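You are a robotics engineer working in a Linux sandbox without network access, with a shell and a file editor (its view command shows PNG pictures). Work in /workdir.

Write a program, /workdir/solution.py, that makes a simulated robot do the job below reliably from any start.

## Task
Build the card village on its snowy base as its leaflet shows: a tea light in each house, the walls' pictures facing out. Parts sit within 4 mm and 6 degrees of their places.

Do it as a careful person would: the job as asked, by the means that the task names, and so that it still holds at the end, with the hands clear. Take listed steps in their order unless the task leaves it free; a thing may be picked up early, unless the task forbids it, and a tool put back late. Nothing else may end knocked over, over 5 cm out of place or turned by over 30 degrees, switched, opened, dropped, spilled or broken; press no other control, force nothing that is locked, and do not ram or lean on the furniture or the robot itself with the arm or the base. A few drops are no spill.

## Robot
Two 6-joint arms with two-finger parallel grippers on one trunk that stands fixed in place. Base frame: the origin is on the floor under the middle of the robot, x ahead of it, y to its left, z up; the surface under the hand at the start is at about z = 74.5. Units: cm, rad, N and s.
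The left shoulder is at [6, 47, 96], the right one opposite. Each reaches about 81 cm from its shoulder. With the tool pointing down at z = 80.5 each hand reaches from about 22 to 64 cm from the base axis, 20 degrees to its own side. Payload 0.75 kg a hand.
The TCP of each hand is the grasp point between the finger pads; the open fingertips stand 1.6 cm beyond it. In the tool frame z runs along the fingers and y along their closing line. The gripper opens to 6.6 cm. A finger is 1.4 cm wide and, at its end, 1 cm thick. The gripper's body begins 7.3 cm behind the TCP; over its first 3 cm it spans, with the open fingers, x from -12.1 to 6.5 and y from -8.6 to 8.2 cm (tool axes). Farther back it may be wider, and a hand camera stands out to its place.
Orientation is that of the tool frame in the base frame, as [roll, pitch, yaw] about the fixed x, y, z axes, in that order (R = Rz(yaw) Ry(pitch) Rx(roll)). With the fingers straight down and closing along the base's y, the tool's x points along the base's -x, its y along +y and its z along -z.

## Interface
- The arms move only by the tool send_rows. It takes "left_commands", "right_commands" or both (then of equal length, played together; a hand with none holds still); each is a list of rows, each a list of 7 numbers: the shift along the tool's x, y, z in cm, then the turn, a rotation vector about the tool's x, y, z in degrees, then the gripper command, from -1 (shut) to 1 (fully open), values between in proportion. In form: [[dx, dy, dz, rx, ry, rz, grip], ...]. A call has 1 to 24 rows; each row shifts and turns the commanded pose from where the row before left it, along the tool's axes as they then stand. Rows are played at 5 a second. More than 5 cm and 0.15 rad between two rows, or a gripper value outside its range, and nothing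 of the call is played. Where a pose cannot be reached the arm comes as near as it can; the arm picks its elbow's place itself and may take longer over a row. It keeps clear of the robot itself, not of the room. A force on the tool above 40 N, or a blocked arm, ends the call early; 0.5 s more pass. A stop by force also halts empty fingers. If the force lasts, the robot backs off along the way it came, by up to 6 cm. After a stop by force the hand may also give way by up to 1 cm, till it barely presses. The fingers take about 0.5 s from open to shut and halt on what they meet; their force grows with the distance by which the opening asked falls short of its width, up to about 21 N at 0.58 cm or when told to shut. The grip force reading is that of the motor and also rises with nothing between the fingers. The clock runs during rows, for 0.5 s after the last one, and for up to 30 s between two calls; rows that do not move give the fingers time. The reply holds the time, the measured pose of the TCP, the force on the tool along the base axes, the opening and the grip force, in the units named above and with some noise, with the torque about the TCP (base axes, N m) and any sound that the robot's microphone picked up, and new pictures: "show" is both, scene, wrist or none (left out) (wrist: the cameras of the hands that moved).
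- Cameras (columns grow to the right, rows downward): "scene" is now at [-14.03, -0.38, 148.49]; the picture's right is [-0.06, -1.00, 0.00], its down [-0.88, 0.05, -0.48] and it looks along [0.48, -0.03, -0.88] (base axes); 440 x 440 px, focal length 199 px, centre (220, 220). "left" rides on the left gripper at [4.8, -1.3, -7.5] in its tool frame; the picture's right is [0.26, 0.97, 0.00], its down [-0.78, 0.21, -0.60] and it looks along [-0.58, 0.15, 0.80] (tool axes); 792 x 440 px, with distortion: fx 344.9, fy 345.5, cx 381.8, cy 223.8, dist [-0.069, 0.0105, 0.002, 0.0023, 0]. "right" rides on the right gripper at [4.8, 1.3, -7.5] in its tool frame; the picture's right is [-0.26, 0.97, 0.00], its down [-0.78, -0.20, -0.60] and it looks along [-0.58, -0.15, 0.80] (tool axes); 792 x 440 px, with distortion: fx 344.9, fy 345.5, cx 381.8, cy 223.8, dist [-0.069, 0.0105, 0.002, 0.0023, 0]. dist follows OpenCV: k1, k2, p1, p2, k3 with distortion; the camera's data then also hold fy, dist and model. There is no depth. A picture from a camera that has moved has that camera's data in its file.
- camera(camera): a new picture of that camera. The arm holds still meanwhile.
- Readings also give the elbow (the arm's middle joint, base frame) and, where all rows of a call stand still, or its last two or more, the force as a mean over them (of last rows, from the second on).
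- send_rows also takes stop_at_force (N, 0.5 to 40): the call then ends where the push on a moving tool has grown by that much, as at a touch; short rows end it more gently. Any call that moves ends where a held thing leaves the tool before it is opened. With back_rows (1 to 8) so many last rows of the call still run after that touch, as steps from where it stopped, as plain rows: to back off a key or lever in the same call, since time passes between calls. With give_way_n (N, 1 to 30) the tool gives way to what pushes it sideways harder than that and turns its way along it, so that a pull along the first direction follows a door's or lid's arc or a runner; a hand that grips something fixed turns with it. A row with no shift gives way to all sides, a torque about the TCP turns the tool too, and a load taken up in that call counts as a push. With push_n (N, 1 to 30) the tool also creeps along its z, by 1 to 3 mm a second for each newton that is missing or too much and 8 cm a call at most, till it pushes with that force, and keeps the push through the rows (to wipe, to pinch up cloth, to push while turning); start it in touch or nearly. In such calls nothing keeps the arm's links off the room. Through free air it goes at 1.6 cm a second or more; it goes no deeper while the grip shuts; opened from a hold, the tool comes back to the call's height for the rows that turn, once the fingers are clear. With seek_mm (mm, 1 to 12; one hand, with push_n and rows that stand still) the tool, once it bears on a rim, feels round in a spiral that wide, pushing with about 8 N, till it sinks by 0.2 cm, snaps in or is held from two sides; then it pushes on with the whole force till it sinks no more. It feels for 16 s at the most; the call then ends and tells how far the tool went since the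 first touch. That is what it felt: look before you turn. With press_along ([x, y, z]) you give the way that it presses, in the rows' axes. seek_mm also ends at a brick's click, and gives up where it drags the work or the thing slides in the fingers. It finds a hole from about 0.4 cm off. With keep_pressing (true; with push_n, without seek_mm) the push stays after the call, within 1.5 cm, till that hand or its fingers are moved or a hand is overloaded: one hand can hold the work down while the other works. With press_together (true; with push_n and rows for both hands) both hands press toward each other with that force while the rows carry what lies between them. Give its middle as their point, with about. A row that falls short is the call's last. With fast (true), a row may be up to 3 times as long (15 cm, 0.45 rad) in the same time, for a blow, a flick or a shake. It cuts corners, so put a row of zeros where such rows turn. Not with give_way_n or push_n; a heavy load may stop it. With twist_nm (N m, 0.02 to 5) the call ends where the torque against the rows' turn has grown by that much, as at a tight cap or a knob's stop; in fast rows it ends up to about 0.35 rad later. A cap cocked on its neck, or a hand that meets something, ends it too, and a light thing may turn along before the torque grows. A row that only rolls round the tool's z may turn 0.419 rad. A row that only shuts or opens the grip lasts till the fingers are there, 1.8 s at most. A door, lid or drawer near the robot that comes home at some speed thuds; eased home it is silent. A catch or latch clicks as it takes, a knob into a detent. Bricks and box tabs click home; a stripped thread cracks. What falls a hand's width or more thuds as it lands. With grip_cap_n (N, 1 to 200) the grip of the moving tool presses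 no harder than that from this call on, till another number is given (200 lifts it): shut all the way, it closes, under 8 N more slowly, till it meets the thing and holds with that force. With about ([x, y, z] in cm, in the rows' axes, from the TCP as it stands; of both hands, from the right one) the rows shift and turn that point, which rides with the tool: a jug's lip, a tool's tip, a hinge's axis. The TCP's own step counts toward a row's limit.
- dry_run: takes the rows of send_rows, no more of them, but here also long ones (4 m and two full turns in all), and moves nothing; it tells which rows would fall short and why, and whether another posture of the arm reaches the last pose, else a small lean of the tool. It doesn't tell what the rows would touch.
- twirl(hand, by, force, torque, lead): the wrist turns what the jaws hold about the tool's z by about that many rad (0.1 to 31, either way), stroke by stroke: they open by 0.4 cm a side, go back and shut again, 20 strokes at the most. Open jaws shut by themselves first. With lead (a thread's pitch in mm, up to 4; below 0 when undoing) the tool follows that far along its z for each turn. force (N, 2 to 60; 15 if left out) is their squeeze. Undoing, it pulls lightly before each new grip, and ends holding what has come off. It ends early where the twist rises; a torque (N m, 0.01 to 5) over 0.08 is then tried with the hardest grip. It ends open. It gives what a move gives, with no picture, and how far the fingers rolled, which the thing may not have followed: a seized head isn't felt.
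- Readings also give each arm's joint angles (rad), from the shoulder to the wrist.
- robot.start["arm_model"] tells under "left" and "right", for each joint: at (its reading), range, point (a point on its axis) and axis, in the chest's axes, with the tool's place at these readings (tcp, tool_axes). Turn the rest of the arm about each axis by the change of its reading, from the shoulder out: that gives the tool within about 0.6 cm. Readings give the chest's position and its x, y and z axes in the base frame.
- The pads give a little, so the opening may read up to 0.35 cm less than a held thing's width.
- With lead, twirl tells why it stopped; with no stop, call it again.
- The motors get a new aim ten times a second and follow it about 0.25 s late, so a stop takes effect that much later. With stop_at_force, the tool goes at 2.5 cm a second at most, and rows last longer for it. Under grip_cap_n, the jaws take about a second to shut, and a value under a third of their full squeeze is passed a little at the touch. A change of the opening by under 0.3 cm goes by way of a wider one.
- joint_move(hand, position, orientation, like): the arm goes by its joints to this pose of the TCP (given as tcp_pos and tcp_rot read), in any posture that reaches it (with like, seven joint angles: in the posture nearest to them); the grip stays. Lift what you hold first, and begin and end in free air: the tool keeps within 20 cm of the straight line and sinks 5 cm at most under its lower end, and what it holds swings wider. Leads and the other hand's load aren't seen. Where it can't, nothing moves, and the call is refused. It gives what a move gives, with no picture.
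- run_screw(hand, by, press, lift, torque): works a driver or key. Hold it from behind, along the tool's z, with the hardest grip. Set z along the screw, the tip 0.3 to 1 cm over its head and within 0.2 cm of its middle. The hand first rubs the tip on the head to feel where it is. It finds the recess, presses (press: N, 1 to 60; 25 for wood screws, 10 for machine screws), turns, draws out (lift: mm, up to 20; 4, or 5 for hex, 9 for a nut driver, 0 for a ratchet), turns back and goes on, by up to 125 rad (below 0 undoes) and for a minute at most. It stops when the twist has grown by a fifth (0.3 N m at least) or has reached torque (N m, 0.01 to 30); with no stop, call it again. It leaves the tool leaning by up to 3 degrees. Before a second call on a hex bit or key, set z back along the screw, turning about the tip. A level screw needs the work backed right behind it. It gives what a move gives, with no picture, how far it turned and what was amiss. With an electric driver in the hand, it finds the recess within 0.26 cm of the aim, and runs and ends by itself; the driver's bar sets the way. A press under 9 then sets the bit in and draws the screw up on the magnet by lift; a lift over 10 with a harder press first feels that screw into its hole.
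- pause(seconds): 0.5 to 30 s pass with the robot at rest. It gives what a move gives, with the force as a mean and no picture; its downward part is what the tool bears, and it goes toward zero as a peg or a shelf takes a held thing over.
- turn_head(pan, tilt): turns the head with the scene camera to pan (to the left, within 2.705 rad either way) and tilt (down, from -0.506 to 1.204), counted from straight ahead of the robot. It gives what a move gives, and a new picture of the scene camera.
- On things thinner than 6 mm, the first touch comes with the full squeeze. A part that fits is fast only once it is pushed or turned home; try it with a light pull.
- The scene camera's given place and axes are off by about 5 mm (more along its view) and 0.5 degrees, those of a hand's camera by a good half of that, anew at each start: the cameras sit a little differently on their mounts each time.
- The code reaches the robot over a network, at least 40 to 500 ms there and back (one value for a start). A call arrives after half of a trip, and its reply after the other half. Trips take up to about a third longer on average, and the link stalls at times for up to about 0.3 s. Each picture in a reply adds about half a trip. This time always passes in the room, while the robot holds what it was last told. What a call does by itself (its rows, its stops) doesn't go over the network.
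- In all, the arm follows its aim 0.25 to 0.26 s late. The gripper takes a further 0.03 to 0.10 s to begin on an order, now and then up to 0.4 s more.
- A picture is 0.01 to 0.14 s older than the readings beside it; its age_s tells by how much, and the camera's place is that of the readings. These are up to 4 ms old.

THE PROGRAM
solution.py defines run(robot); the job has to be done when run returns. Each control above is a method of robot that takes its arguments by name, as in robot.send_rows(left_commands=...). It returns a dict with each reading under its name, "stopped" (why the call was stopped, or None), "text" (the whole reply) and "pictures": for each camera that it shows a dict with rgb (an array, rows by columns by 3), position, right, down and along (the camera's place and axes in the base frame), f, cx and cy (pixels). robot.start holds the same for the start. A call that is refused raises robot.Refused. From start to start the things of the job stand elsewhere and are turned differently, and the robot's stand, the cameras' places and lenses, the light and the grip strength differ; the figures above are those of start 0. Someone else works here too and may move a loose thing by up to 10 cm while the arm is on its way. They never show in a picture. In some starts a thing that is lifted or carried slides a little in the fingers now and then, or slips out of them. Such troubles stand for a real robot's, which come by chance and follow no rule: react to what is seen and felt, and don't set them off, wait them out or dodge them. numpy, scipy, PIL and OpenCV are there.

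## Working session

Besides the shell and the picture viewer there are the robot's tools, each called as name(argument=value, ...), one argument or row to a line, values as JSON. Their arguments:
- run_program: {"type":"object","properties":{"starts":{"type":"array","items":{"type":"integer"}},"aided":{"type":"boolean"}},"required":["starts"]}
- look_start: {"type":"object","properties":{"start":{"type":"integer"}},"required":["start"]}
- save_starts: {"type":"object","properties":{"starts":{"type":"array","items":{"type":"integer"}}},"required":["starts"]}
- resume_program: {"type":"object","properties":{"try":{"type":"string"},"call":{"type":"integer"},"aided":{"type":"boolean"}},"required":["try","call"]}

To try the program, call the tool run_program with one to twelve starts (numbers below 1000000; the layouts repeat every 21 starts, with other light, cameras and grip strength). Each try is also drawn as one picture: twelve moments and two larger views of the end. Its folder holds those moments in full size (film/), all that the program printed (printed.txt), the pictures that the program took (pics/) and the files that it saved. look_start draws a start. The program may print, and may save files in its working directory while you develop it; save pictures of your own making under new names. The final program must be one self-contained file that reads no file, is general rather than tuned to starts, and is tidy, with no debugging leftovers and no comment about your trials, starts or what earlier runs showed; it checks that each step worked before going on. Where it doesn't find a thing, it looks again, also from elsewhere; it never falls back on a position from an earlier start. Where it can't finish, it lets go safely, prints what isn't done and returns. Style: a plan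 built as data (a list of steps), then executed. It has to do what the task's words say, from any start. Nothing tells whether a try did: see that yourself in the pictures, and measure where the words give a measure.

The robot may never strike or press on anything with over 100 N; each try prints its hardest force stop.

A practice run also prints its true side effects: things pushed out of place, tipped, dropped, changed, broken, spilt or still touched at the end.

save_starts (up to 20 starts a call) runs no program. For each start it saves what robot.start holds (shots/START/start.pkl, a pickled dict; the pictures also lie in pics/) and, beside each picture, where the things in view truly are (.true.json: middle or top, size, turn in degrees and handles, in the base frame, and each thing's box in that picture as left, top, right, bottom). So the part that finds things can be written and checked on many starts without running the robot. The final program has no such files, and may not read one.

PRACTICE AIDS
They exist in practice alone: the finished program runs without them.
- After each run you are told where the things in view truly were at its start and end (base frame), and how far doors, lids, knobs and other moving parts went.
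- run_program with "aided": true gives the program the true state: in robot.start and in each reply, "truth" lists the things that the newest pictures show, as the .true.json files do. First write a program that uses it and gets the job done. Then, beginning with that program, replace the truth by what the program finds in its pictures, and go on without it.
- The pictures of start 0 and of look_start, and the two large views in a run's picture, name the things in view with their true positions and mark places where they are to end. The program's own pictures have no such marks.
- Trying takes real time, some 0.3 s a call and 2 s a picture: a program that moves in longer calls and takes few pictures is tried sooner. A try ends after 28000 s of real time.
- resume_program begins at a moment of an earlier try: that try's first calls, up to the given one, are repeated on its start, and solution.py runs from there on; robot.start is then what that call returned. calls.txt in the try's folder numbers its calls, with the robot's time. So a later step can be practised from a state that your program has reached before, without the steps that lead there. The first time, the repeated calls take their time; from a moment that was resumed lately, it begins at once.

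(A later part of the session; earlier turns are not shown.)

```bash
cd /workdir; cat src/a_geom.py src/b_shapes.py
```

```text
import collections
import contextlib
import functools
import itertools

import cv2
import numpy as np
from scipy.ndimage import binary_dilation, binary_erosion
from scipy.optimize import least_squares
from scipy.signal import fftconvolve
from scipy.spatial import ConvexHull
from scipy.spatial.transform import Rotation

# ---------------------------------------------------------------- poses (4 x 4, cm)

X, Y, Z = np.eye(3)
DEG = np.pi / 180
TABLE = 74.5


def shift(x=0.0, y=0.0, z=0.0):
    T = np.eye(4)
    T[:3, 3] = x, y, z
    return T


def spin(vector):
    T = np.eye(4)
    T[:3, :3] = cv2.Rodrigues(np.asarray(vector, float))[0]
    return T


def turn(axis, degrees):
    return spin(axis * degrees * DEG)


def inverse(T):
    out = np.eye(4)
    out[:3, :3] = T[:3, :3].T
    out[:3, 3] = -T[:3, :3].T @ T[:3, 3]
    return out


def apply(T, points):
    return np.asarray(points, float) @ T[:3, :3].T + T[:3, 3]


def step(twist):
    """The pose that a shift and a rotation vector lead to."""
    T = spin(twist[3:])
    T[:3, 3] = twist[:3]
    return T


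def steps(twists):
    """The same for many twists."""
    poses = np.tile(np.eye(4), (len(twists), 1, 1))
    poses[:, :3, :3], poses[:, :3, 3] = Rotation.from_rotvec(twists[:, 3:]).as_matrix(), twists[:, :3]
    return poses


def between(A, B):
    """Shift and rotation vector from pose A to pose B, in the axes of A."""
    T = inverse(A) @ B
    return np.r_[T[:3, 3], Rotation.from_matrix(T[:3, :3]).as_rotvec()]


def apart(A, B):
    """Distance (cm) and angle (degrees) between two poses."""
    twist = between(A, B)
    return np.linalg.norm(twist[:3]), np.linalg.norm(twist[3:]) / DEG


def blend(A, B, part):
    return A @ step(between(A, B) * part)


def adjoint(T):
    R = T[:3, :3]
    return np.block([[R, np.cross(T[:3, 3], R.T).T], [np.zeros((3, 3)), R]])


def yaw(T):
    return np.arctan2(T[1, 0], T[0, 0]) / DEG


def spread(*sizes):
    """Six sizes in cm and rad, from two or six in cm and degrees."""
    return np.repeat(sizes, 6 // len(sizes)) * np.repeat([1, DEG], 3)


def unit(v):
    return v / np.maximum(np.linalg.norm(v, axis=-1, keepdims=True), 1e-9)


# ---------------------------------------------------------------- arm kinematics

SIGN = {"left": 1, "right": -1}
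UPPER_ARM, UPPER_BEND, FOREARM, WRIST_TO_TCP = 30.59, 0.1962, 30.0, 19.97
LIMITS = np.array([[-3.054, 3.054], [-1.815, 1.2217], [0.035, 3.1067],
                   [-3.054, 3.054], [-1.8326, 2.199], [-3.054, 3.054]])
DOWN = turn(Y, 180)


def shoulder(side):
    return np.array([6.0, 47.0 * SIGN[side], 96.0])


def chain(side, q):
    """The frames of the six joints and of the tool."""
    up = -SIGN[side] * Z
    frames = [shift(*shoulder(side)) @ spin(up * q[0])]
    frames.append(frames[-1] @ spin(Y * q[1]))
    elbow = UPPER_ARM * np.array([np.sin(UPPER_BEND), 0, np.cos(UPPER_BEND)])
    frames.append(frames[-1] @ shift(*elbow) @ spin(Y * q[2]))
    frames.append(frames[-1] @ shift(z=FOREARM) @ spin(up * q[3]))
    frames.append(frames[-1] @ spin(Y * q[4]))
    frames.append(frames[-1] @ spin(up * q[5]))
    frames.append(frames[-1] @ shift(z=WRIST_TO_TCP))
    return frames


def forward(side, q):
    return chain(side, q)[-1]


def jacobian(side, q):
    """The tool's twist, in its own axes, for each joint's turn."""
    frames = chain(side, q)
    axes = np.array([F[:3, 1] if i in (1, 2, 4) else -SIGN[side] * F[:3, 2] for i, F in enumerate(frames[:6])])
    arms = frames[6][:3, 3] - np.array([F[:3, 3] for F in frames[:6]])
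    R = frames[6][:3, :3]
    return np.vstack([(np.cross(axes, arms) @ R).T, (axes @ R).T])


def joints_for(side, T):
    """Joint angles (elbow up, wrist bent down) for one tool pose or many; NaN beyond the arm's length."""
    x, y, z = np.moveaxis(T[..., :3, 3] - T[..., :3, 2] * WRIST_TO_TCP - shoulder(side), -1, 0)
    cosine = (x * x + y * y + z * z - UPPER_ARM ** 2 - FOREARM ** 2) / (2 * UPPER_ARM * FOREARM)
    heading, bend = np.arctan2(y, x), np.arccos(np.where(abs(cosine) < 1, cosine, np.nan))
    lean = np.arctan2(np.hypot(x, y), z) - np.arctan2(FOREARM * np.sin(bend), UPPER_ARM + FOREARM * cosine)
    c, s, ch, sh = np.cos(lean + bend), np.sin(lean + bend), np.cos(heading), np.sin(heading)
    axes = np.array([[ch * c, sh * c, -s], [-sh, ch, 0 * c], [ch * s, sh * s, c]])
    M, g = np.einsum("ij...,...jk->ik...", axes, T[..., :3, :3]), -SIGN[side]
    return np.stack([g * heading, lean - UPPER_BEND, bend + UPPER_BEND, g * np.arctan2(M[1, 2], M[0, 2]),
                     np.arccos(np.clip(M[2, 2], -1, 1)), g * np.arctan2(M[2, 1], -M[2, 0])], -1)


def mount(side):
    """The hand camera's nominal pose in the tool frame."""
    g = SIGN[side]
    u, _, v = np.linalg.svd(np.array([[0.256 * g, 0.967, 0], [-0.776, 0.205 * g, -0.597], [-0.577, 0.153 * g, 0.803]]).T)
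    T = shift(4.81, -1.29 * g, -7.47)
    T[:3, :3] = u @ v
    return T



# ---------------------------------------------------------------- what the things look like

RED, BLUE, FIR, MINT = (165, 38, 34), (75, 135, 175), (38, 108, 60), (145, 178, 148)
WHITE, CREAM, FLAME, BRICK = (220, 220, 218), (225, 218, 198), (215, 170, 75), (115, 52, 42)
WOOD, GRAVEL, RING, KRAFT = (175, 145, 102), (150, 135, 112), (175, 160, 135), (170, 140, 100)
CUT, STAR, SHADE = (165, 155, 135), (190, 150, 35), (85, 60, 35)
PAINT = {"red": RED, "blue": BLUE}

BOARD = 1.4             # thickness of the base and of the rack
CARD = 0.3              # thickness of a card
TAB = 0.8               # length of the tab under a card
TAB_WIDTH = {"door": 4.0, "gable": 2.8, "window": 3.4, "short": 3.0, "tall": 5.4}
PLOTS = {"red": (-4.9, 1.2), "blue": (4.9, 1.2)}
LAWNS = {"red": (-12.6, -2.2), "blue": (12.6, -2.2)}
RACK_ROWS = {-3.1: (-22.05, "red window, short, blue window, red door, short, red window"),
             3.1: (-19.95, "blue door, tall, red gable, blue window, blue gable, tall")}
RACK_PITCH = 8.4
WALL_OFFSET = 2.95      # from the middle of a plot to its slots
WALL_SIDES = (("door", 0), ("window", 90), ("gable", 180), ("window", 270))
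EAVES = {"red": 5.0, "blue": 7.0}
GABLE = 3.15            # height of a gable above the eaves
RIDGE = 4.06            # height of a roof's ridge above its lower edges
LEAN = 5.6              # how far (degrees) a card can lean in a slot of the base; positive toward its picture
OPEN = 6.6              # the gripper's full opening


def rectangle(x, y, half_x, half_y):
    return np.array([(x - half_x, y - half_y), (x + half_x, y - half_y),
                     (x + half_x, y + half_y), (x - half_x, y + half_y)])


def circle(x, y, radius, count=48, arc=360):
    angles = np.linspace(0, arc * DEG, count, endpoint=arc < 360)
    return np.c_[x + radius * np.cos(angles), y + radius * np.sin(angles)]


def mirrored(right_half):
    """The whole outline of a shape that is symmetric about x = 0."""
    half = np.array(right_half, float)
    return np.vstack([half, half[half[:, 0] > 0][::-1] * (-1, 1)])


def flat(points, z=0.0):
    return np.c_[points, np.full(len(points), z)]


def box(xs, ys, zs):
    return np.array(list(itertools.product(xs, ys, zs)), float)


class Shape:
    """A thing's coloured edges and patches, the triangles that hide what lies behind, and its bulk."""

    def __init__(self):
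        self.edges = np.zeros((0, 15))      # point, tangent, face normal, colour inside, colour outside
        self.patches = np.zeros((0, 10))    # point, normal, colour, whether it is present
        self.triangles = np.zeros((0, 3, 3))
        self.hulls = []
        self.hides_itself = False

    def line(self, frame, corners, inside, outside=None, closed=True, gap=0.3):
        """Edges in the plane z = 0 of a frame, seen from +z, with the inside to their left."""
        corners = np.asarray(corners, float)
        ends = np.roll(corners, -1, 0)
        for a, b in list(zip(corners, ends))[:None if closed else -1]:
            count = max(1, round(np.linalg.norm(b - a) / gap))
            points = apply(frame, flat(a + (b - a) * (np.arange(count)[:, None] + 0.5) / count))
            rest = np.r_[frame[:3, :2] @ unit(b - a), frame[:3, 2], inside, outside or (np.nan,) * 3]
            self.edges = np.vstack([self.edges, np.c_[points, np.tile(rest, (count, 1))]])

    def paint(self, frame, points, colour, present=True):
        """Spots, seen from +z, that have a colour or must not have it."""
        rest = np.r_[frame[:3, 2], colour, present]
        self.patches = np.vstack([self.patches, np.c_[apply(frame, flat(points)), np.tile(rest, (len(points), 1))]])

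    def sheet(self, frame, corners, thickness=CARD):
        """A convex plate below the plane z = 0 of a frame."""
        p = apply(frame, flat(corners, -thickness / 2))
        self.triangles = np.vstack([self.triangles, [(p[0], p[i], p[i + 1]) for i in range(1, len(p) - 1)]])
        self.hulls.append(ConvexHull(apply(frame, np.vstack([flat(corners), flat(corners, -thickness)]))))

    def block(self, corners):
        self.hulls.append(ConvexHull(corners))
        self.triangles = np.vstack([self.triangles, corners[self.hulls[-1].simplices]])

    def corners(self):
        return np.vstack([hull.points[hull.vertices] for hull in self.hulls])

    def bounds(self):
        return self.corners.min(0)[:, None], self.corners.max(0)[:, None]

    def dots(self):
        """Points all over the surface."""
        points = []
        for a, b, c in np.vstack([hull.points[hull.simplices] for hull in self.hulls]):
            count = int(max(np.linalg.norm([a - b, b - c, c - a], axis=1)) / 0.4) + 1
            i, j = np.triu_indices(count + 1)
            points.append(a + np.outer(i, b - a) / count + np.outer(j - i, c - a) / count)
        points = np.vstack([self.corners] + points)
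        pitch = max(0.7, np.ptp(points, axis=0).max() / 25)
        return points[np.unique(np.floor(points / pitch), axis=0, return_index=True)[1]]

    def planes(self):
        """The bounding planes of each hull, as many for each."""
        sets = [np.unique(hull.equations.round(5), axis=0) for hull in self.hulls]
        return np.array([np.resize(planes, (max(map(len, sets)), 4)) for planes in sets], np.float32)

    def gap(self, pose, points):
        """The least distance between the shape, standing at a pose, and some points."""
        back = inverse(pose)
        local = (back[:3, :3] @ points.T + back[:3, 3:]).astype(np.float32)
        low, high = self.bounds
        local = local[:, ((local > low - 4) & (local < high + 4)).all(0)]
        return float((self.planes[..., :3] @ local + self.planes[..., 3:]).max(1).min(initial=4.0))


def base_shape():
    """Base frame: z = 0 on its top, x toward the blue plot, the paths on the side of -y."""
    shape, top = Shape(), np.eye(4)
    shape.line(top, rectangle(0, 0, 16, 5.75), WHITE, WOOD, gap=0.6)
    shape.paint(top, box((-15, -10, 0, 10, 15), (-4.9, 1.5, 4.7), [0])[:, :2], WHITE)
    for colour, (x, y) in PLOTS.items():
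        for kind, side in WALL_SIDES:
            frame = shift(x, y) @ turn(Z, side)
            shape.line(frame, [(-3.1, -3.5), (3.1, -3.5)], PAINT[colour], WHITE, False)
            shape.line(frame, rectangle(0, -WALL_OFFSET, TAB_WIDTH[kind] / 2 + 0.16, 0.285)[::-1], PAINT[colour], WHITE)
        for side in (-1, 1):
            shape.line(top, [(x + 1.1 * side, -4 - 1.6 * side), (x + 1.1 * side, -4 + 1.6 * side)], GRAVEL, WHITE, False)
        shape.line(shift(x, y, 0.4), circle(0, 0, 2.35), RING)
        shape.line(top, circle(*LAWNS[colour], 2.305), MINT, WHITE)
        shape.paint(top, np.vstack([rectangle(x, y, 2.7, 2.7), circle(x, y, 1.2, 6)]), PAINT[colour])
        shape.paint(top, rectangle(*LAWNS[colour], 1.0, 1.2), MINT)
    shape.block(box((-16, 16), (-5.75, 5.75), (-BOARD, 0)))
    return shape


@functools.lru_cache(None)
def rack_shape(empty_slots=()):
    """Rack frame: z = 0 on its top, x along its rows, the cards' pictures on the side of -y."""
    shape = Shape()
    for x, y, kind in empty_slots:
        shape.line(np.eye(4), rectangle(x, y, TAB_WIDTH[kind] / 2 + 0.08, 0.17)[::-1], WOOD, SHADE)
    shape.block(box((-25.9, 25.9), (-5.1, 5.1), (-BOARD, 0)))
    return shape


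def card_outline(kind, colour):
    if kind == "short":
        return mirrored([(1.2, -TAB), (1.5, 0.35 - TAB), (1.5, 0), (2.7, 0), (2.7, 0.25), (1.62, 2.2), (2.25, 2.2), (1.25, 4.2),
                         (1.75, 4.2), (0.78, 6.0), (0.45, 6.0), (0.18, 5.4), (0.18, 3.0)])
    if kind == "tall":
        return mirrored([(0, 3.0), (0.18, 3.0), (0.18, 0.6), (0.45, 0), (2.7, 0), (2.7, 0.25), (1.72, 2.2), (2.3, 2.2),
                         (1.32, 4.2), (1.8, 4.2), (0.9, 6.0), (1.3, 6.0), (0.65, 7.6), (0.9, 7.6), (0, 9.2)])
    tab, eaves = TAB_WIDTH[kind] / 2, EAVES[colour]
    top = [(2.75, 0), (2.75, eaves)] if kind == "window" else [(3.1, 0), (3.1, eaves + 0.05), (0, eaves + GABLE)]
    return mirrored([(tab - 0.3, -TAB), (tab, 0.35 - TAB), (tab, 0)] + top)


def card_shape(kind, colour):
    """Card frame: x along the card, z up from its shoulders, the picture on the side of -y."""
    shape, outline = Shape(), card_outline(kind, colour)
    front = turn(X, 90) @ shift(z=CARD / 2)
    paint = PAINT.get(colour, FIR)
    plain = {"door": [(-2.2, 1.2), (2.2, 1.2), (-2.1, 3.2), (2.1, 3.2), (0, EAVES.get(colour, 0) + 0.6)],
             "gable": [(-1.6, 1.4), (1.6, 1.4), (0, 2.4), (-1.6, 3.6), (1.6, 3.6)],
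             "window": [(-1.4, 0.7), (1.4, 0.7), (0, 1.0), (0, 3.7)],
             "short": [(-1.2, 1.0), (1.2, 1.0), (0, 1.6), (-0.8, 3), (0.8, 3)],
             "tall": [(-1.2, 1.4), (1.2, 1.4), (0, 3.6), (0, 4.8), (0, 6.2)]}[kind]
    for face, tone in ((front, paint), (turn(Z, 180) @ front, KRAFT if colour else FIR)):
        shape.line(face, outline, tone)
        if tone != KRAFT:
            shape.paint(face, plain, tone)
            shape.paint(face, outline + 0.7 * unit(outline - outline.mean(0)), tone, False)
    shape.edges[(shape.edges[:, 2] > 7.5) & (kind == "tall"), 9:12] = STAR
    for a, b in zip(outline, np.roll(outline, -1, 0)):
        length, slope = np.linalg.norm(b - a), np.arctan2(*(b - a)[::-1]) / DEG
        if length > 1.5 and min(abs(a[0]), abs(b[0])) != 0.18:
            for side in (0, 180):
                strip = turn(X, 90) @ shift(*(a + b) / 2) @ turn(Z, slope) @ turn(X, 90) @ turn(Z, side)
                shape.line(strip, [(-length / 2, -CARD / 2), (length / 2, -CARD / 2)], CUT, closed=False, gap=0.45)
    if kind == "window":
        rows = (2.55,) if colour == "red" else (2.15, 5.15)
    else:
        rows = (5.15,) if (kind, colour) == ("door", "blue") else ()
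    for x, z in itertools.product((-1.4, 1.4), rows):
        shape.line(front, rectangle(x, z, 0.8, 0.95)[::-1], paint, WHITE)
    if kind == "door":
        arch = np.vstack([(1.2, 0.1), circle(0, 2.35, 1.2, 13, 180), (-1.2, 0.1)])
        shape.line(front, arch[::-1], paint, WHITE, False)
    if kind == "gable":
        shape.line(front, circle(0, EAVES[colour] + 0.25, 0.95, 24)[::-1], paint, WHITE)
    upper = outline[outline[:, 1] >= 0]
    shape.sheet(front, upper[ConvexHull(upper).vertices])
    if kind != "tall":
        shape.sheet(front, rectangle(0, -TAB / 2, TAB_WIDTH[kind] / 2, TAB / 2))
    return shape


def roof_shape():
    """Roof frame: z = 0 under its lower edges, the ridge along y."""
    shape, length = Shape(), 3.83 * np.sqrt(2)
    shape.hides_itself = True
    for side in (0, 180):
        slope = turn(Z, side) @ shift(z=RIDGE) @ turn(Y, 45)
        shape.line(slope, rectangle(length / 2, 0, length / 2, 3.8), WHITE, closed=False)
        shape.sheet(slope, rectangle(length / 2, 0, length / 2, 3.8))
        shape.paint(slope, box((2, 4.5), (-3, 0, 3), [0])[:, :2], WHITE)
        shape.paint(slope, box([0.5], (-3, 3), [0])[:, :2], WHITE)
        shape.paint(turn(Z, side), [(5.2, -2.5), (5.2, 2.5), (-2.8, 5.2), (2.8, 5.2)], WHITE, False)
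    for side, foot in ((0, RIDGE), (90, RIDGE - 0.8), (180, RIDGE), (270, RIDGE - 0.8)):
        wall = turn(Z, side) @ turn(X, 90) @ shift(z=0.8)
        shape.line(wall, [(-0.8, 5.6), (-0.8, RIDGE - 0.8), (0, foot), (0.8, RIDGE - 0.8), (0.8, 5.6)], BRICK, closed=False)
        shape.paint(wall, [(0, 4.4), (0, 5.2)], BRICK)
    shape.block(box((-0.8, 0.8), (-0.8, 0.8), (3.3, 6.1)))
    return shape


def light_shape():
    """Tea light frame: z = 0 under the middle of its body."""
    shape, top = Shape(), shift(z=1.7)
    shape.line(top, circle(0, 0, 1.9), CREAM)
    shape.paint(top, circle(0, 0, 1.3, 10), CREAM)
    shape.paint(shift(z=2.5), [(0, 0)], FLAME)
    shape.paint(np.eye(4), circle(0, 0, 3.4, 10), CREAM, False)
    shape.sheet(top, circle(0, 0, 1.9, 10), 1.7)
    shape.block(box((-0.35, 0.35), (-0.35, 0.35), (1.7, 3.6)))
    return shape


@functools.lru_cache(None)
def part_shape(kind, colour):
    return roof_shape() if kind == "roof" else light_shape() if kind == "light" else card_shape(kind, colour)


@functools.lru_cache(None)
def hand_shape(side, opening):
    """Tool frame: two fingers, their rail, the camera, a bracket and the wrist."""
    shape = Shape()
    for way in (-1, 1):
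        cuts = ((1.6, 0.68, (0, 0.45)), (-5.4, 2.7, (0.4, 2.3)), (-7.0, 2.7, (0.5, 2.3)))
        shape.block(np.vstack([box((-x, x), way * (opening / 2 + np.array(ys)), [z]) for z, x, ys in cuts]))
        shape.block(box((-2.8, 2.8), way * (opening / 2 + np.array([2.0, 4.5])), (-7.0, -5.1)))
    half = max(7.9, 5.4 + opening / 2)
    shape.block(box((-2.8, 2.8), (-half, half), (-10.5, -7.0)))
    shape.hulls.append(ConvexHull(mount(side)[:3, 3] + box((-1.3, 1.8), (-1.3, 1.3), (-2.5, 0.6))))
    shape.block(box((-12.4, -2), (-2.6, 2.6), (-14, -8.8)))
    shape.block(box((-4.5, 4.5), (-4.5, 4.5), (-24, -10.5)))
    return shape


def forearm_shape():
    """In the frame of the fourth joint, from the wrist back past the elbow."""
    shape = Shape()
    shape.block(box((-4, 4), (-4.5, 4.5), (-FOREARM - 4, 0)))
    return shape
```

```bash
cd /workdir; cat src/c_vision.py src/d_search.py
```

```text
# ---------------------------------------------------------------- fitting shapes to pictures

def tint(rgb):
    """Hue and saturation of colours, whatever their brightness."""
    logs = np.log(np.maximum(rgb, 0) + 12.0)
    return logs[..., ::2] - logs[..., 1:2]


def likeness(seen, wanted, breadth=0.2):
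    """How well seen colours fit wanted ones, from 0 to 1."""
    want = tint(wanted)
    width = breadth * (1 + np.linalg.norm(want, axis=-1))
    hue = ((tint(seen) - want) ** 2).sum(-1) / width ** 2
    level = np.log((seen.max(-1) + 5) / (wanted.max(-1) + 5))
    return np.exp(-0.5 * (hue + (np.maximum(level - 0.3, 0) / 0.25) ** 2 + (np.minimum(level + 0.8, 0) / 0.4) ** 2))


class Body:
    """Anything whose pose is estimated: a thing on the table or a hand."""

    place = None        # where a part stands
    toppled = False     # whether it is a card that is in no slot

    def __init__(self, name, pose, shape=None):
        self.name, self.pose, self.shape = name, pose, shape or Shape()

    @property
    def foot(self):
        """How high its frame is over what it stands on."""
        return -self.shape.corners[:, 2].min()

    def covers(self, points, margin):
        """Which points lie over or under the body, or within a margin of that."""
        low, high = self.shape.bounds
        local = apply(inverse(self.pose), points)[..., :2]
        return ((local > low[:2, 0] - margin) & (local < high[:2, 0] + margin)).all(-1)


def mesh(bodies):
    """The triangles of some bodies, in the room."""
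    return np.vstack([np.zeros((0, 3, 3))] + [apply(body.pose, body.shape.triangles) for body in bodies])


class Tie:
    """The belief that a body stands at anchor.pose @ offset (or at offset), give or take sigma (cm, degrees)."""

    def __init__(self, body, offset, sigma, anchor=None):
        self.body, self.offset, self.anchor = body, offset, anchor
        self.sigma = spread(*sigma)


class View:
    """A picture, taken by a camera that rides on a body."""

    def __init__(self, picture, body, mounting, balance=1.0, arms=()):
        self.rgb, self.body, self.mounting, self.balance, self.arms = picture["rgb"], body, mounting, balance, list(arms)
        self.focal = np.array([picture["f"], picture.get("fy", picture["f"])])
        self.centre = np.array([picture["cx"], picture["cy"]])
        self.distortion = picture.get("dist", np.zeros(5))
        self.size = np.array(self.rgb.shape[1::-1])

    def image(self):
        return cv2.GaussianBlur((self.rgb * self.balance).astype(np.float32), (0, 0), 0.7)

    @property
    def pose(self):
        return self.body.pose @ self.mounting

    def pixels(self, points):
        """Where points of the room lie in the picture; far outside it if they are out of sight."""
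        local = apply(inverse(self.pose), points)
        depth = np.maximum(local[..., 2], 0.5)
        x, y = np.clip(local[..., 0] / depth, -1.8, 1.8), np.clip(local[..., 1] / depth, -1.8, 1.8)
        k1, k2, p1, p2, _ = self.distortion
        r2 = x * x + y * y
        scale = 1 + r2 * (k1 + k2 * r2)
        bent = np.stack([x * scale + 2 * p1 * x * y + p2 * (r2 + 2 * x * x),
                         y * scale + 2 * p2 * x * y + p1 * (r2 + 2 * y * y)], -1)
        return np.where(local[..., 2:] > 0.5, bent * self.focal + self.centre, -1e3)

    def shows(self, pixels, border=3):
        return ((pixels > border) & (pixels < self.size - 1 - border)).all(-1)

    def colours(self, pixels):
        grid = pixels.reshape(-1, pixels.shape[-2], 2).astype(np.float32)
        parts = [cv2.remap(self.image, grid[i:i + 30000], None, cv2.INTER_LINEAR, borderMode=cv2.BORDER_REPLICATE)
                 for i in range(0, len(grid), 30000)]
        return np.vstack(parts).reshape(*pixels.shape[:-1], 3)

    def sees(self, points, bodies, border=3):
        """Which points are in the picture, and behind neither these bodies nor the arms."""
        seen = self.shows(self.pixels(points), border)
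        rays, corners = points[seen] - self.pose[:3, 3], mesh([*bodies, *self.arms]) - self.pose[:3, 3]
        volume = np.linalg.det(corners)
        walls = np.cross(corners, np.roll(corners, -1, 1)) * np.sign(volume)[:, None, None]
        a, b, c = rays.astype(np.float32) @ walls.transpose(1, 2, 0).astype(np.float32)
        reach = 1 - 0.35 / np.linalg.norm(rays, axis=1, keepdims=True)
        seen[seen] = ~((a > 0) & (b > 0) & (c > 0) & ((a + b + c) * reach > abs(volume))).any(1)
        return seen


class Edges:
    """The edges of some bodies that a view should show, and where the picture has them."""

    def __init__(self, view, bodies, blockers):
        self.view, self.bodies = view, bodies
        eye = view.pose[:3, 3]
        rows, owners = [np.zeros((0, 15))], [np.zeros(0, int)]
        for index, body in enumerate(bodies):
            edges = body.shape.edges
            points = apply(body.pose, edges[:, :3])
            facing = (unit(eye - points) * (edges[:, 6:9] @ body.pose[:3, :3].T)).sum(1) > 0.04
            keep = np.flatnonzero(facing & view.shows(view.pixels(points)))
            if len(keep):
                keep = keep[view.sees(points[keep], [b for b in blockers if b is not body or b.shape.hides_itself])]
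            rows.append(edges[keep])
            owners.append(np.full(len(keep), index))
        self.rows, self.owner = np.vstack(rows), np.concatenate(owners)
        points, tangents, normals = self.placed(0), self.placed(3), self.placed(6)
        self.plain = (unit(eye - points) * normals).sum(1) > 0.2        # not seen at a graze
        self.start = view.pixels(points)
        along = unit(view.pixels(points + 0.01 * tangents) - self.start)
        self.inward = along[:, ::-1] * (1, -1)

    def placed(self, column):
        """Points (column 0) or directions of the edges in the room."""
        poses = np.array([b.pose for b in self.bodies])[self.owner]
        turned = np.einsum("nij,nj->ni", poses[:, :3, :3], self.rows[:, column:column + 3])
        return turned + poses[:, :3, 3] if column == 0 else turned

    def scores(self, reach):
        """For each edge, how much each place across it, up to reach pixels off, looks like that edge."""
        offsets = np.arange(-reach - 3, reach + 3.1, 0.5)
        seen = self.view.colours(self.start[:, None] + offsets[:, None] * self.inward[:, None])
        inside, outside = self.rows[:, None, 9:12], self.rows[:, None, 12:15]
        change = seen[:, 7:-5] - seen[:, 5:-7]
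        strength = np.linalg.norm(change, axis=-1)
        like = likeness(seen, inside)
        within, beyond = like[:, 10:-2], like[:, 2:-10]
        agree = np.maximum((unit(change) * unit(np.nan_to_num(inside - outside))).sum(-1), 0)
        differ = np.maximum(1 - beyond / np.maximum(within, 0.05), 0.25)
        known = np.isfinite(outside[..., 0])
        trust = within * np.where(known, agree ** 2, differ)
        return offsets[6:-6], strength * np.where(known, agree, 1), trust

    def match(self, reach):
        """Finds each edge within reach pixels: sets its offset and the weight of the find."""
        offsets, strength, trust = self.scores(reach + 0.5)
        before, here, after = strength[:, :-2], strength[:, 1:-1], strength[:, 2:]
        quality = ((here >= before) & (here > after)) * trust[:, 1:-1] * here ** 2 / (here ** 2 + 64)
        best = (quality * np.sqrt(here) * np.exp(-(offsets[1:-1] / reach) ** 2)).argmax(1)
        at = np.arange(len(best)), best
        bow = np.minimum(before[at] - 2 * here[at] + after[at], -1e-6)
        self.found = offsets[1:-1][best] + 0.25 * np.clip((before[at] - after[at]) / bow, -1, 1)
        self.weight = np.where(quality[at] > 0.1, quality[at], 0)

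    def errors(self):
        """Each edge's distance from its find in pixels, and how that changes as its point moves in the room."""
        points = self.placed(0)
        pixels = self.view.pixels(points)
        slopes = np.stack([((self.view.pixels(points + 0.01 * axis) - pixels) * self.inward).sum(1) / 0.01
                           for axis in (X, Y, Z)], 1)
        return ((pixels - self.start) * self.inward).sum(1) - self.found, slopes, points


def leverage(pose, points, slopes):
    """Carries slopes at points over to a twist of the pose that the points ride on."""
    R = pose[:3, :3]
    return np.c_[slopes @ R, np.cross(points - pose[:3, 3], slopes) @ R]


def solve(sets, ties, scale):
    """One robust least-squares step for all tied bodies; returns the covariance of each."""
    free = list(dict.fromkeys(tie.body for tie in ties))
    slot = {body: slice(6 * i, 6 * i + 6) for i, body in enumerate(free)}
    rows, errors = [], []
    for tie in ties:
        J = np.zeros((6, 6 * len(free)))
        J[:, slot[tie.body]] = np.eye(6)
        if tie.anchor in slot:
            J[:, slot[tie.anchor]] = -adjoint(inverse(tie.offset))
        expected = tie.offset if tie.anchor is None else tie.anchor.pose @ tie.offset
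        rows.append(J / tie.sigma[:, None])
        errors.append(between(expected, tie.body.pose) / tie.sigma)
    for edges in sets:
        error, slopes, points = edges.errors()
        J = np.zeros((len(error), 6 * len(free)))
        if edges.view.body in slot:
            J[:, slot[edges.view.body]] -= leverage(edges.view.body.pose, points, slopes)
        for index, body in enumerate(edges.bodies):
            if body in slot:
                own = edges.owner == index
                J[own, slot[body]] += leverage(body.pose, points[own], slopes[own])
        weight = np.sqrt(edges.weight) / (1 + (error / scale) ** 2) / max(scale, 0.8)
        rows.append(J * weight[:, None])
        errors.append(error * weight)
    J, error = np.vstack(rows), np.concatenate(errors)
    covariance = np.linalg.inv(J.T @ J)
    change = -covariance @ (J.T @ error)
    for body in free:
        body.pose = body.pose @ step(change[slot[body]])
    return {body: covariance[slot[body], slot[body]] for body in free}


def fit(views, bodies, blockers, ties, reaches):
    """Moves the tied bodies till the shapes match the pictures, searching ever more narrowly."""
    for reach in reaches:
        sets = [edges for edges in (Edges(view, bodies, blockers) for view in views) if len(edges.rows)]
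        for edges in sets:
            edges.match(reach)
        for scale in (reach / 1.5, reach / 2.5, reach / 3):
            covariance = solve(sets, ties, scale)
    return sets, covariance


def support(sets, *bodies):
    """How many edges of some bodies the pictures confirm, and how many they should show."""
    good = total = 0
    for edges in sets:
        own = edges.plain & np.isin(edges.owner, [i for i, body in enumerate(edges.bodies) if body in bodies])
        good += (own & (edges.weight > 0) & (abs(edges.errors()[0]) < 1.0)).sum()
        total += own.sum()
    return good, total


def sighted(sets, *bodies):
    good, total = support(sets, *bodies)
    return good >= max(12, 0.25 * total)


def belied(sets, *bodies):
    good, total = support(sets, *bodies)
    return good < 0.25 * total - 4


def slide(view, bodies, blockers, reach):
    """The shift of the picture, up to reach pixels, that best lays the shapes' colours on it."""
    edges = Edges(view, bodies, blockers)
    if not len(edges.rows):
        return np.zeros(2)
    every = slice(None, None, max(1, len(edges.rows) // 250))
    start, inward, inside = edges.start[every], edges.inward[every], edges.rows[every, 9:12]
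    best = np.zeros(2)
    for span, pitch in ((reach, 4), (4, 1)):
        grid = best + np.array(list(itertools.product(np.arange(-span, span + 1, pitch), repeat=2)))
        within, beyond = (likeness(view.colours(start + grid[:, None] + d * inward), inside) for d in (pitch + 1, -pitch - 1))
        score = (within * (1 - beyond)).sum(1) * (1 - 0.2 * (grid ** 2).sum(1) / reach ** 2)
        best = grid[score.argmax()]
    return best



# ---------------------------------------------------------------- searching pictures

def leaning(seen, wanted):
    """How clearly seen colours are wanted ones, even if blurred into the wood of the table, from 0 to 1."""
    have, want = tint(seen) - tint(WOOD), tint(wanted) - tint(WOOD)
    size = np.linalg.norm(want, axis=-1)
    part = np.clip((have * want).sum(-1) / size ** 2, 0, 1.1)
    astray = ((have - part[..., None] * want) ** 2).sum(-1) / (0.07 + 0.2 * size) ** 2
    level = np.log((seen.max(-1) + 5) / (wanted.max(-1) + 5))
    return np.clip(2 * part - 0.35, 0, 1) * np.exp(-0.5 * (astray + (np.maximum(abs(level + 0.3) - 0.55, 0) / 0.25) ** 2))


def rate(views, bodies, poses, blockers):
    """How well the views show all the colours of a body, and of those that ride on it, at each of many poses."""
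    seats = [inverse(bodies[0].pose) @ body.pose for body in bodies]
    spots = np.vstack([np.c_[apply(seat, body.shape.patches[:, :3]), body.shape.patches[:, 3:6] @ seat[:3, :3].T,
                             body.shape.patches[:, 6:]] for seat, body in zip(seats, bodies)])
    spots = spots[(spots[:, 9] > 0) | (len(bodies) == 1)]
    groups = (spots[:, None, 6:] == np.unique(spots[:, 6:], axis=0)).all(-1)
    shares = groups / groups.sum(0)
    counts = np.full((len(poses), groups.shape[1]), 0.3)
    scores, middles = 0.02 * counts, poses[:, :3] @ np.r_[spots[:, :3].mean(0), 1]
    for view, first in itertools.product(views, range(0, len(poses), 5000)):
        some = first + np.flatnonzero(view.sees(middles[first:first + 5000], blockers))
        if len(some):
            turns = poses[some, :3, :3].transpose(0, 2, 1)
            points = spots[:, :3] @ turns + poses[some, None, :3, 3]
            pixels = view.pixels(points)
            shown = view.shows(pixels) & ((unit(view.pose[:3, 3] - points) * (spots[:, 3:6] @ turns)).sum(-1) > 0.15)
            like = leaning(view.colours(pixels), spots[:, 6:9])
            scores[some] += (shown * np.where(spots[:, 9] > 0, like, 1 - like)) @ shares
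            counts[some] += shown @ shares
    return np.exp(np.log(scores / counts + 0.01).mean(1))


def hunt(views, bodies, poses, pitch, blockers, count=8):
    """The best places for a body among and between poses that lie a pitch apart, with their ratings."""
    ratings, dice = rate(views, bodies, poses, blockers), np.random.default_rng(0)
    for _ in range(count):
        best = poses[ratings.argmax()]
        alike = np.linalg.norm(poses[:, :3, :3] - best[:3, :3], axis=(1, 2)) <= 4.5 * max(pitch[3:])
        ratings[alike & (np.linalg.norm(poses[:, :3, 3] - best[:3, 3], axis=1) < 3 * max(pitch[:3]))] = -1
        for size in (0.6, 0.25):
            near = best @ steps(np.vstack([np.zeros(6), dice.normal(0, size, (80, 6)) * pitch]))
            closer = rate(views, bodies, near, blockers)
            best = near[closer.argmax()]
        yield closer.max(), best


def trace(view, card, spots, count=4):
    """The best places among some spots for a card that lies on its face or back, by its outline alone, with their ratings."""
    rim, pitch, half = card.shape.edges[card.shape.edges[:, 7] > 0.9], 0.2, 35
    axes = [np.arange(low - 7, high + 7, pitch) for low, high in zip(spots.min(0)[:2], spots.max(0)[:2])]
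    grid = np.stack(np.meshgrid(*axes, [TABLE + 0.6], indexing="ij"), -1)[:, :, 0]
    pixels = view.pixels(grid)
    dx, dy = np.gradient(cv2.GaussianBlur(np.log(view.colours(pixels) + 12), (0, 0), 1.2), axis=(0, 1))
    field = ((dx + 1j * dy) ** 2).sum(-1) * view.shows(pixels)      # squared, so that either side may be the lighter one
    field, finds = field / (abs(field) + 0.0005), []
    for angle in range(0, 360, 5):
        pose = turn(Z, angle) @ turn(X, 90) @ shift(z=-rim[:, 2].mean())
        stencil = np.zeros((2 * half + 1, 2 * half + 1), complex)
        cells = half - (apply(pose, rim[:, :3])[:, :2] / pitch).round().astype(int)
        stencil[tuple(cells.T)] = -(rim[:, 3:6] @ pose[:2, :3].T @ (1, -1j)) ** 2 / len(rim)
        scores = fftconvolve(field, stencil, "same").real
        finds.append((scores.max(), shift(*grid.reshape(-1, 3)[scores.argmax()]) @ pose))
    for rating, pose in sorted(finds, key=lambda find: -find[0])[:count]:
        yield from ((rating, pose @ turn(Z, face)) for face in (0, 180))


def bare_wood(view, parts):
    """The pixels of a view that show nothing but the table."""
    mask = (likeness(view.image, np.float32(WOOD), 0.1) > 0.5).astype(np.uint8)
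    for part in parts:
        cv2.fillConvexPoly(mask, cv2.convexHull(view.pixels(apply(part.pose, part.shape.corners)).astype(np.int32)), 0)
    _, labels, sizes, _ = cv2.connectedComponentsWithStats(cv2.morphologyEx(mask, cv2.MORPH_OPEN, np.ones((3, 3))))
    return (labels > 0) & (sizes[labels, cv2.CC_STAT_AREA] > 0.06 * view.focal.prod())


class Relief:
    """How high the things on the table may be, at most: all is taken to be full till a camera has looked through it."""

    CELL = 1.5
    STEEP, TALLEST = 3.3, 31    # what is tall leans back, as a leaflet on its stand does

    def __init__(self):
        axes = np.arange(26, 90, self.CELL), np.arange(-63, 64, self.CELL), np.arange(0, 32, self.CELL) + TABLE
        self.points = np.stack(np.meshgrid(*axes, indexing="ij"), -1)
        self.free = np.zeros(self.points.shape[:3], bool)

    def carve(self, view, parts):
        pixels = view.pixels(self.points)
        shown = view.shows(pixels)
        columns, rows = pixels[shown].round().astype(int).T
        self.free[shown] |= bare_wood(view, parts)[rows, columns]

    def bare(self, known):
        """Which cells of the table hold nothing, apart from the known things."""
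        return np.any([self.free[..., 0]] + [thing.covers(self.points[..., 0, :], 1.6) for thing in known], axis=0)

    def surface(self, known):
        """Points on the outside of all else that stands about."""
        xs = self.points[..., 0, 0]
        inland = xs - np.maximum.accumulate(np.where(self.bare(known), xs, xs.min() - self.CELL))
        heights = self.points[..., 2] - TABLE
        full = np.logical_and.accumulate(~self.free & (heights < np.minimum(self.STEEP * inland, self.TALLEST)[..., None]), -1)
        full |= binary_dilation(full, np.ones((1, 7, 1))) & ~self.free & (heights > 8)      # boards overhang their feet
        return self.points[full & ~binary_erosion(full, border_value=1) & (heights > 0)]
```

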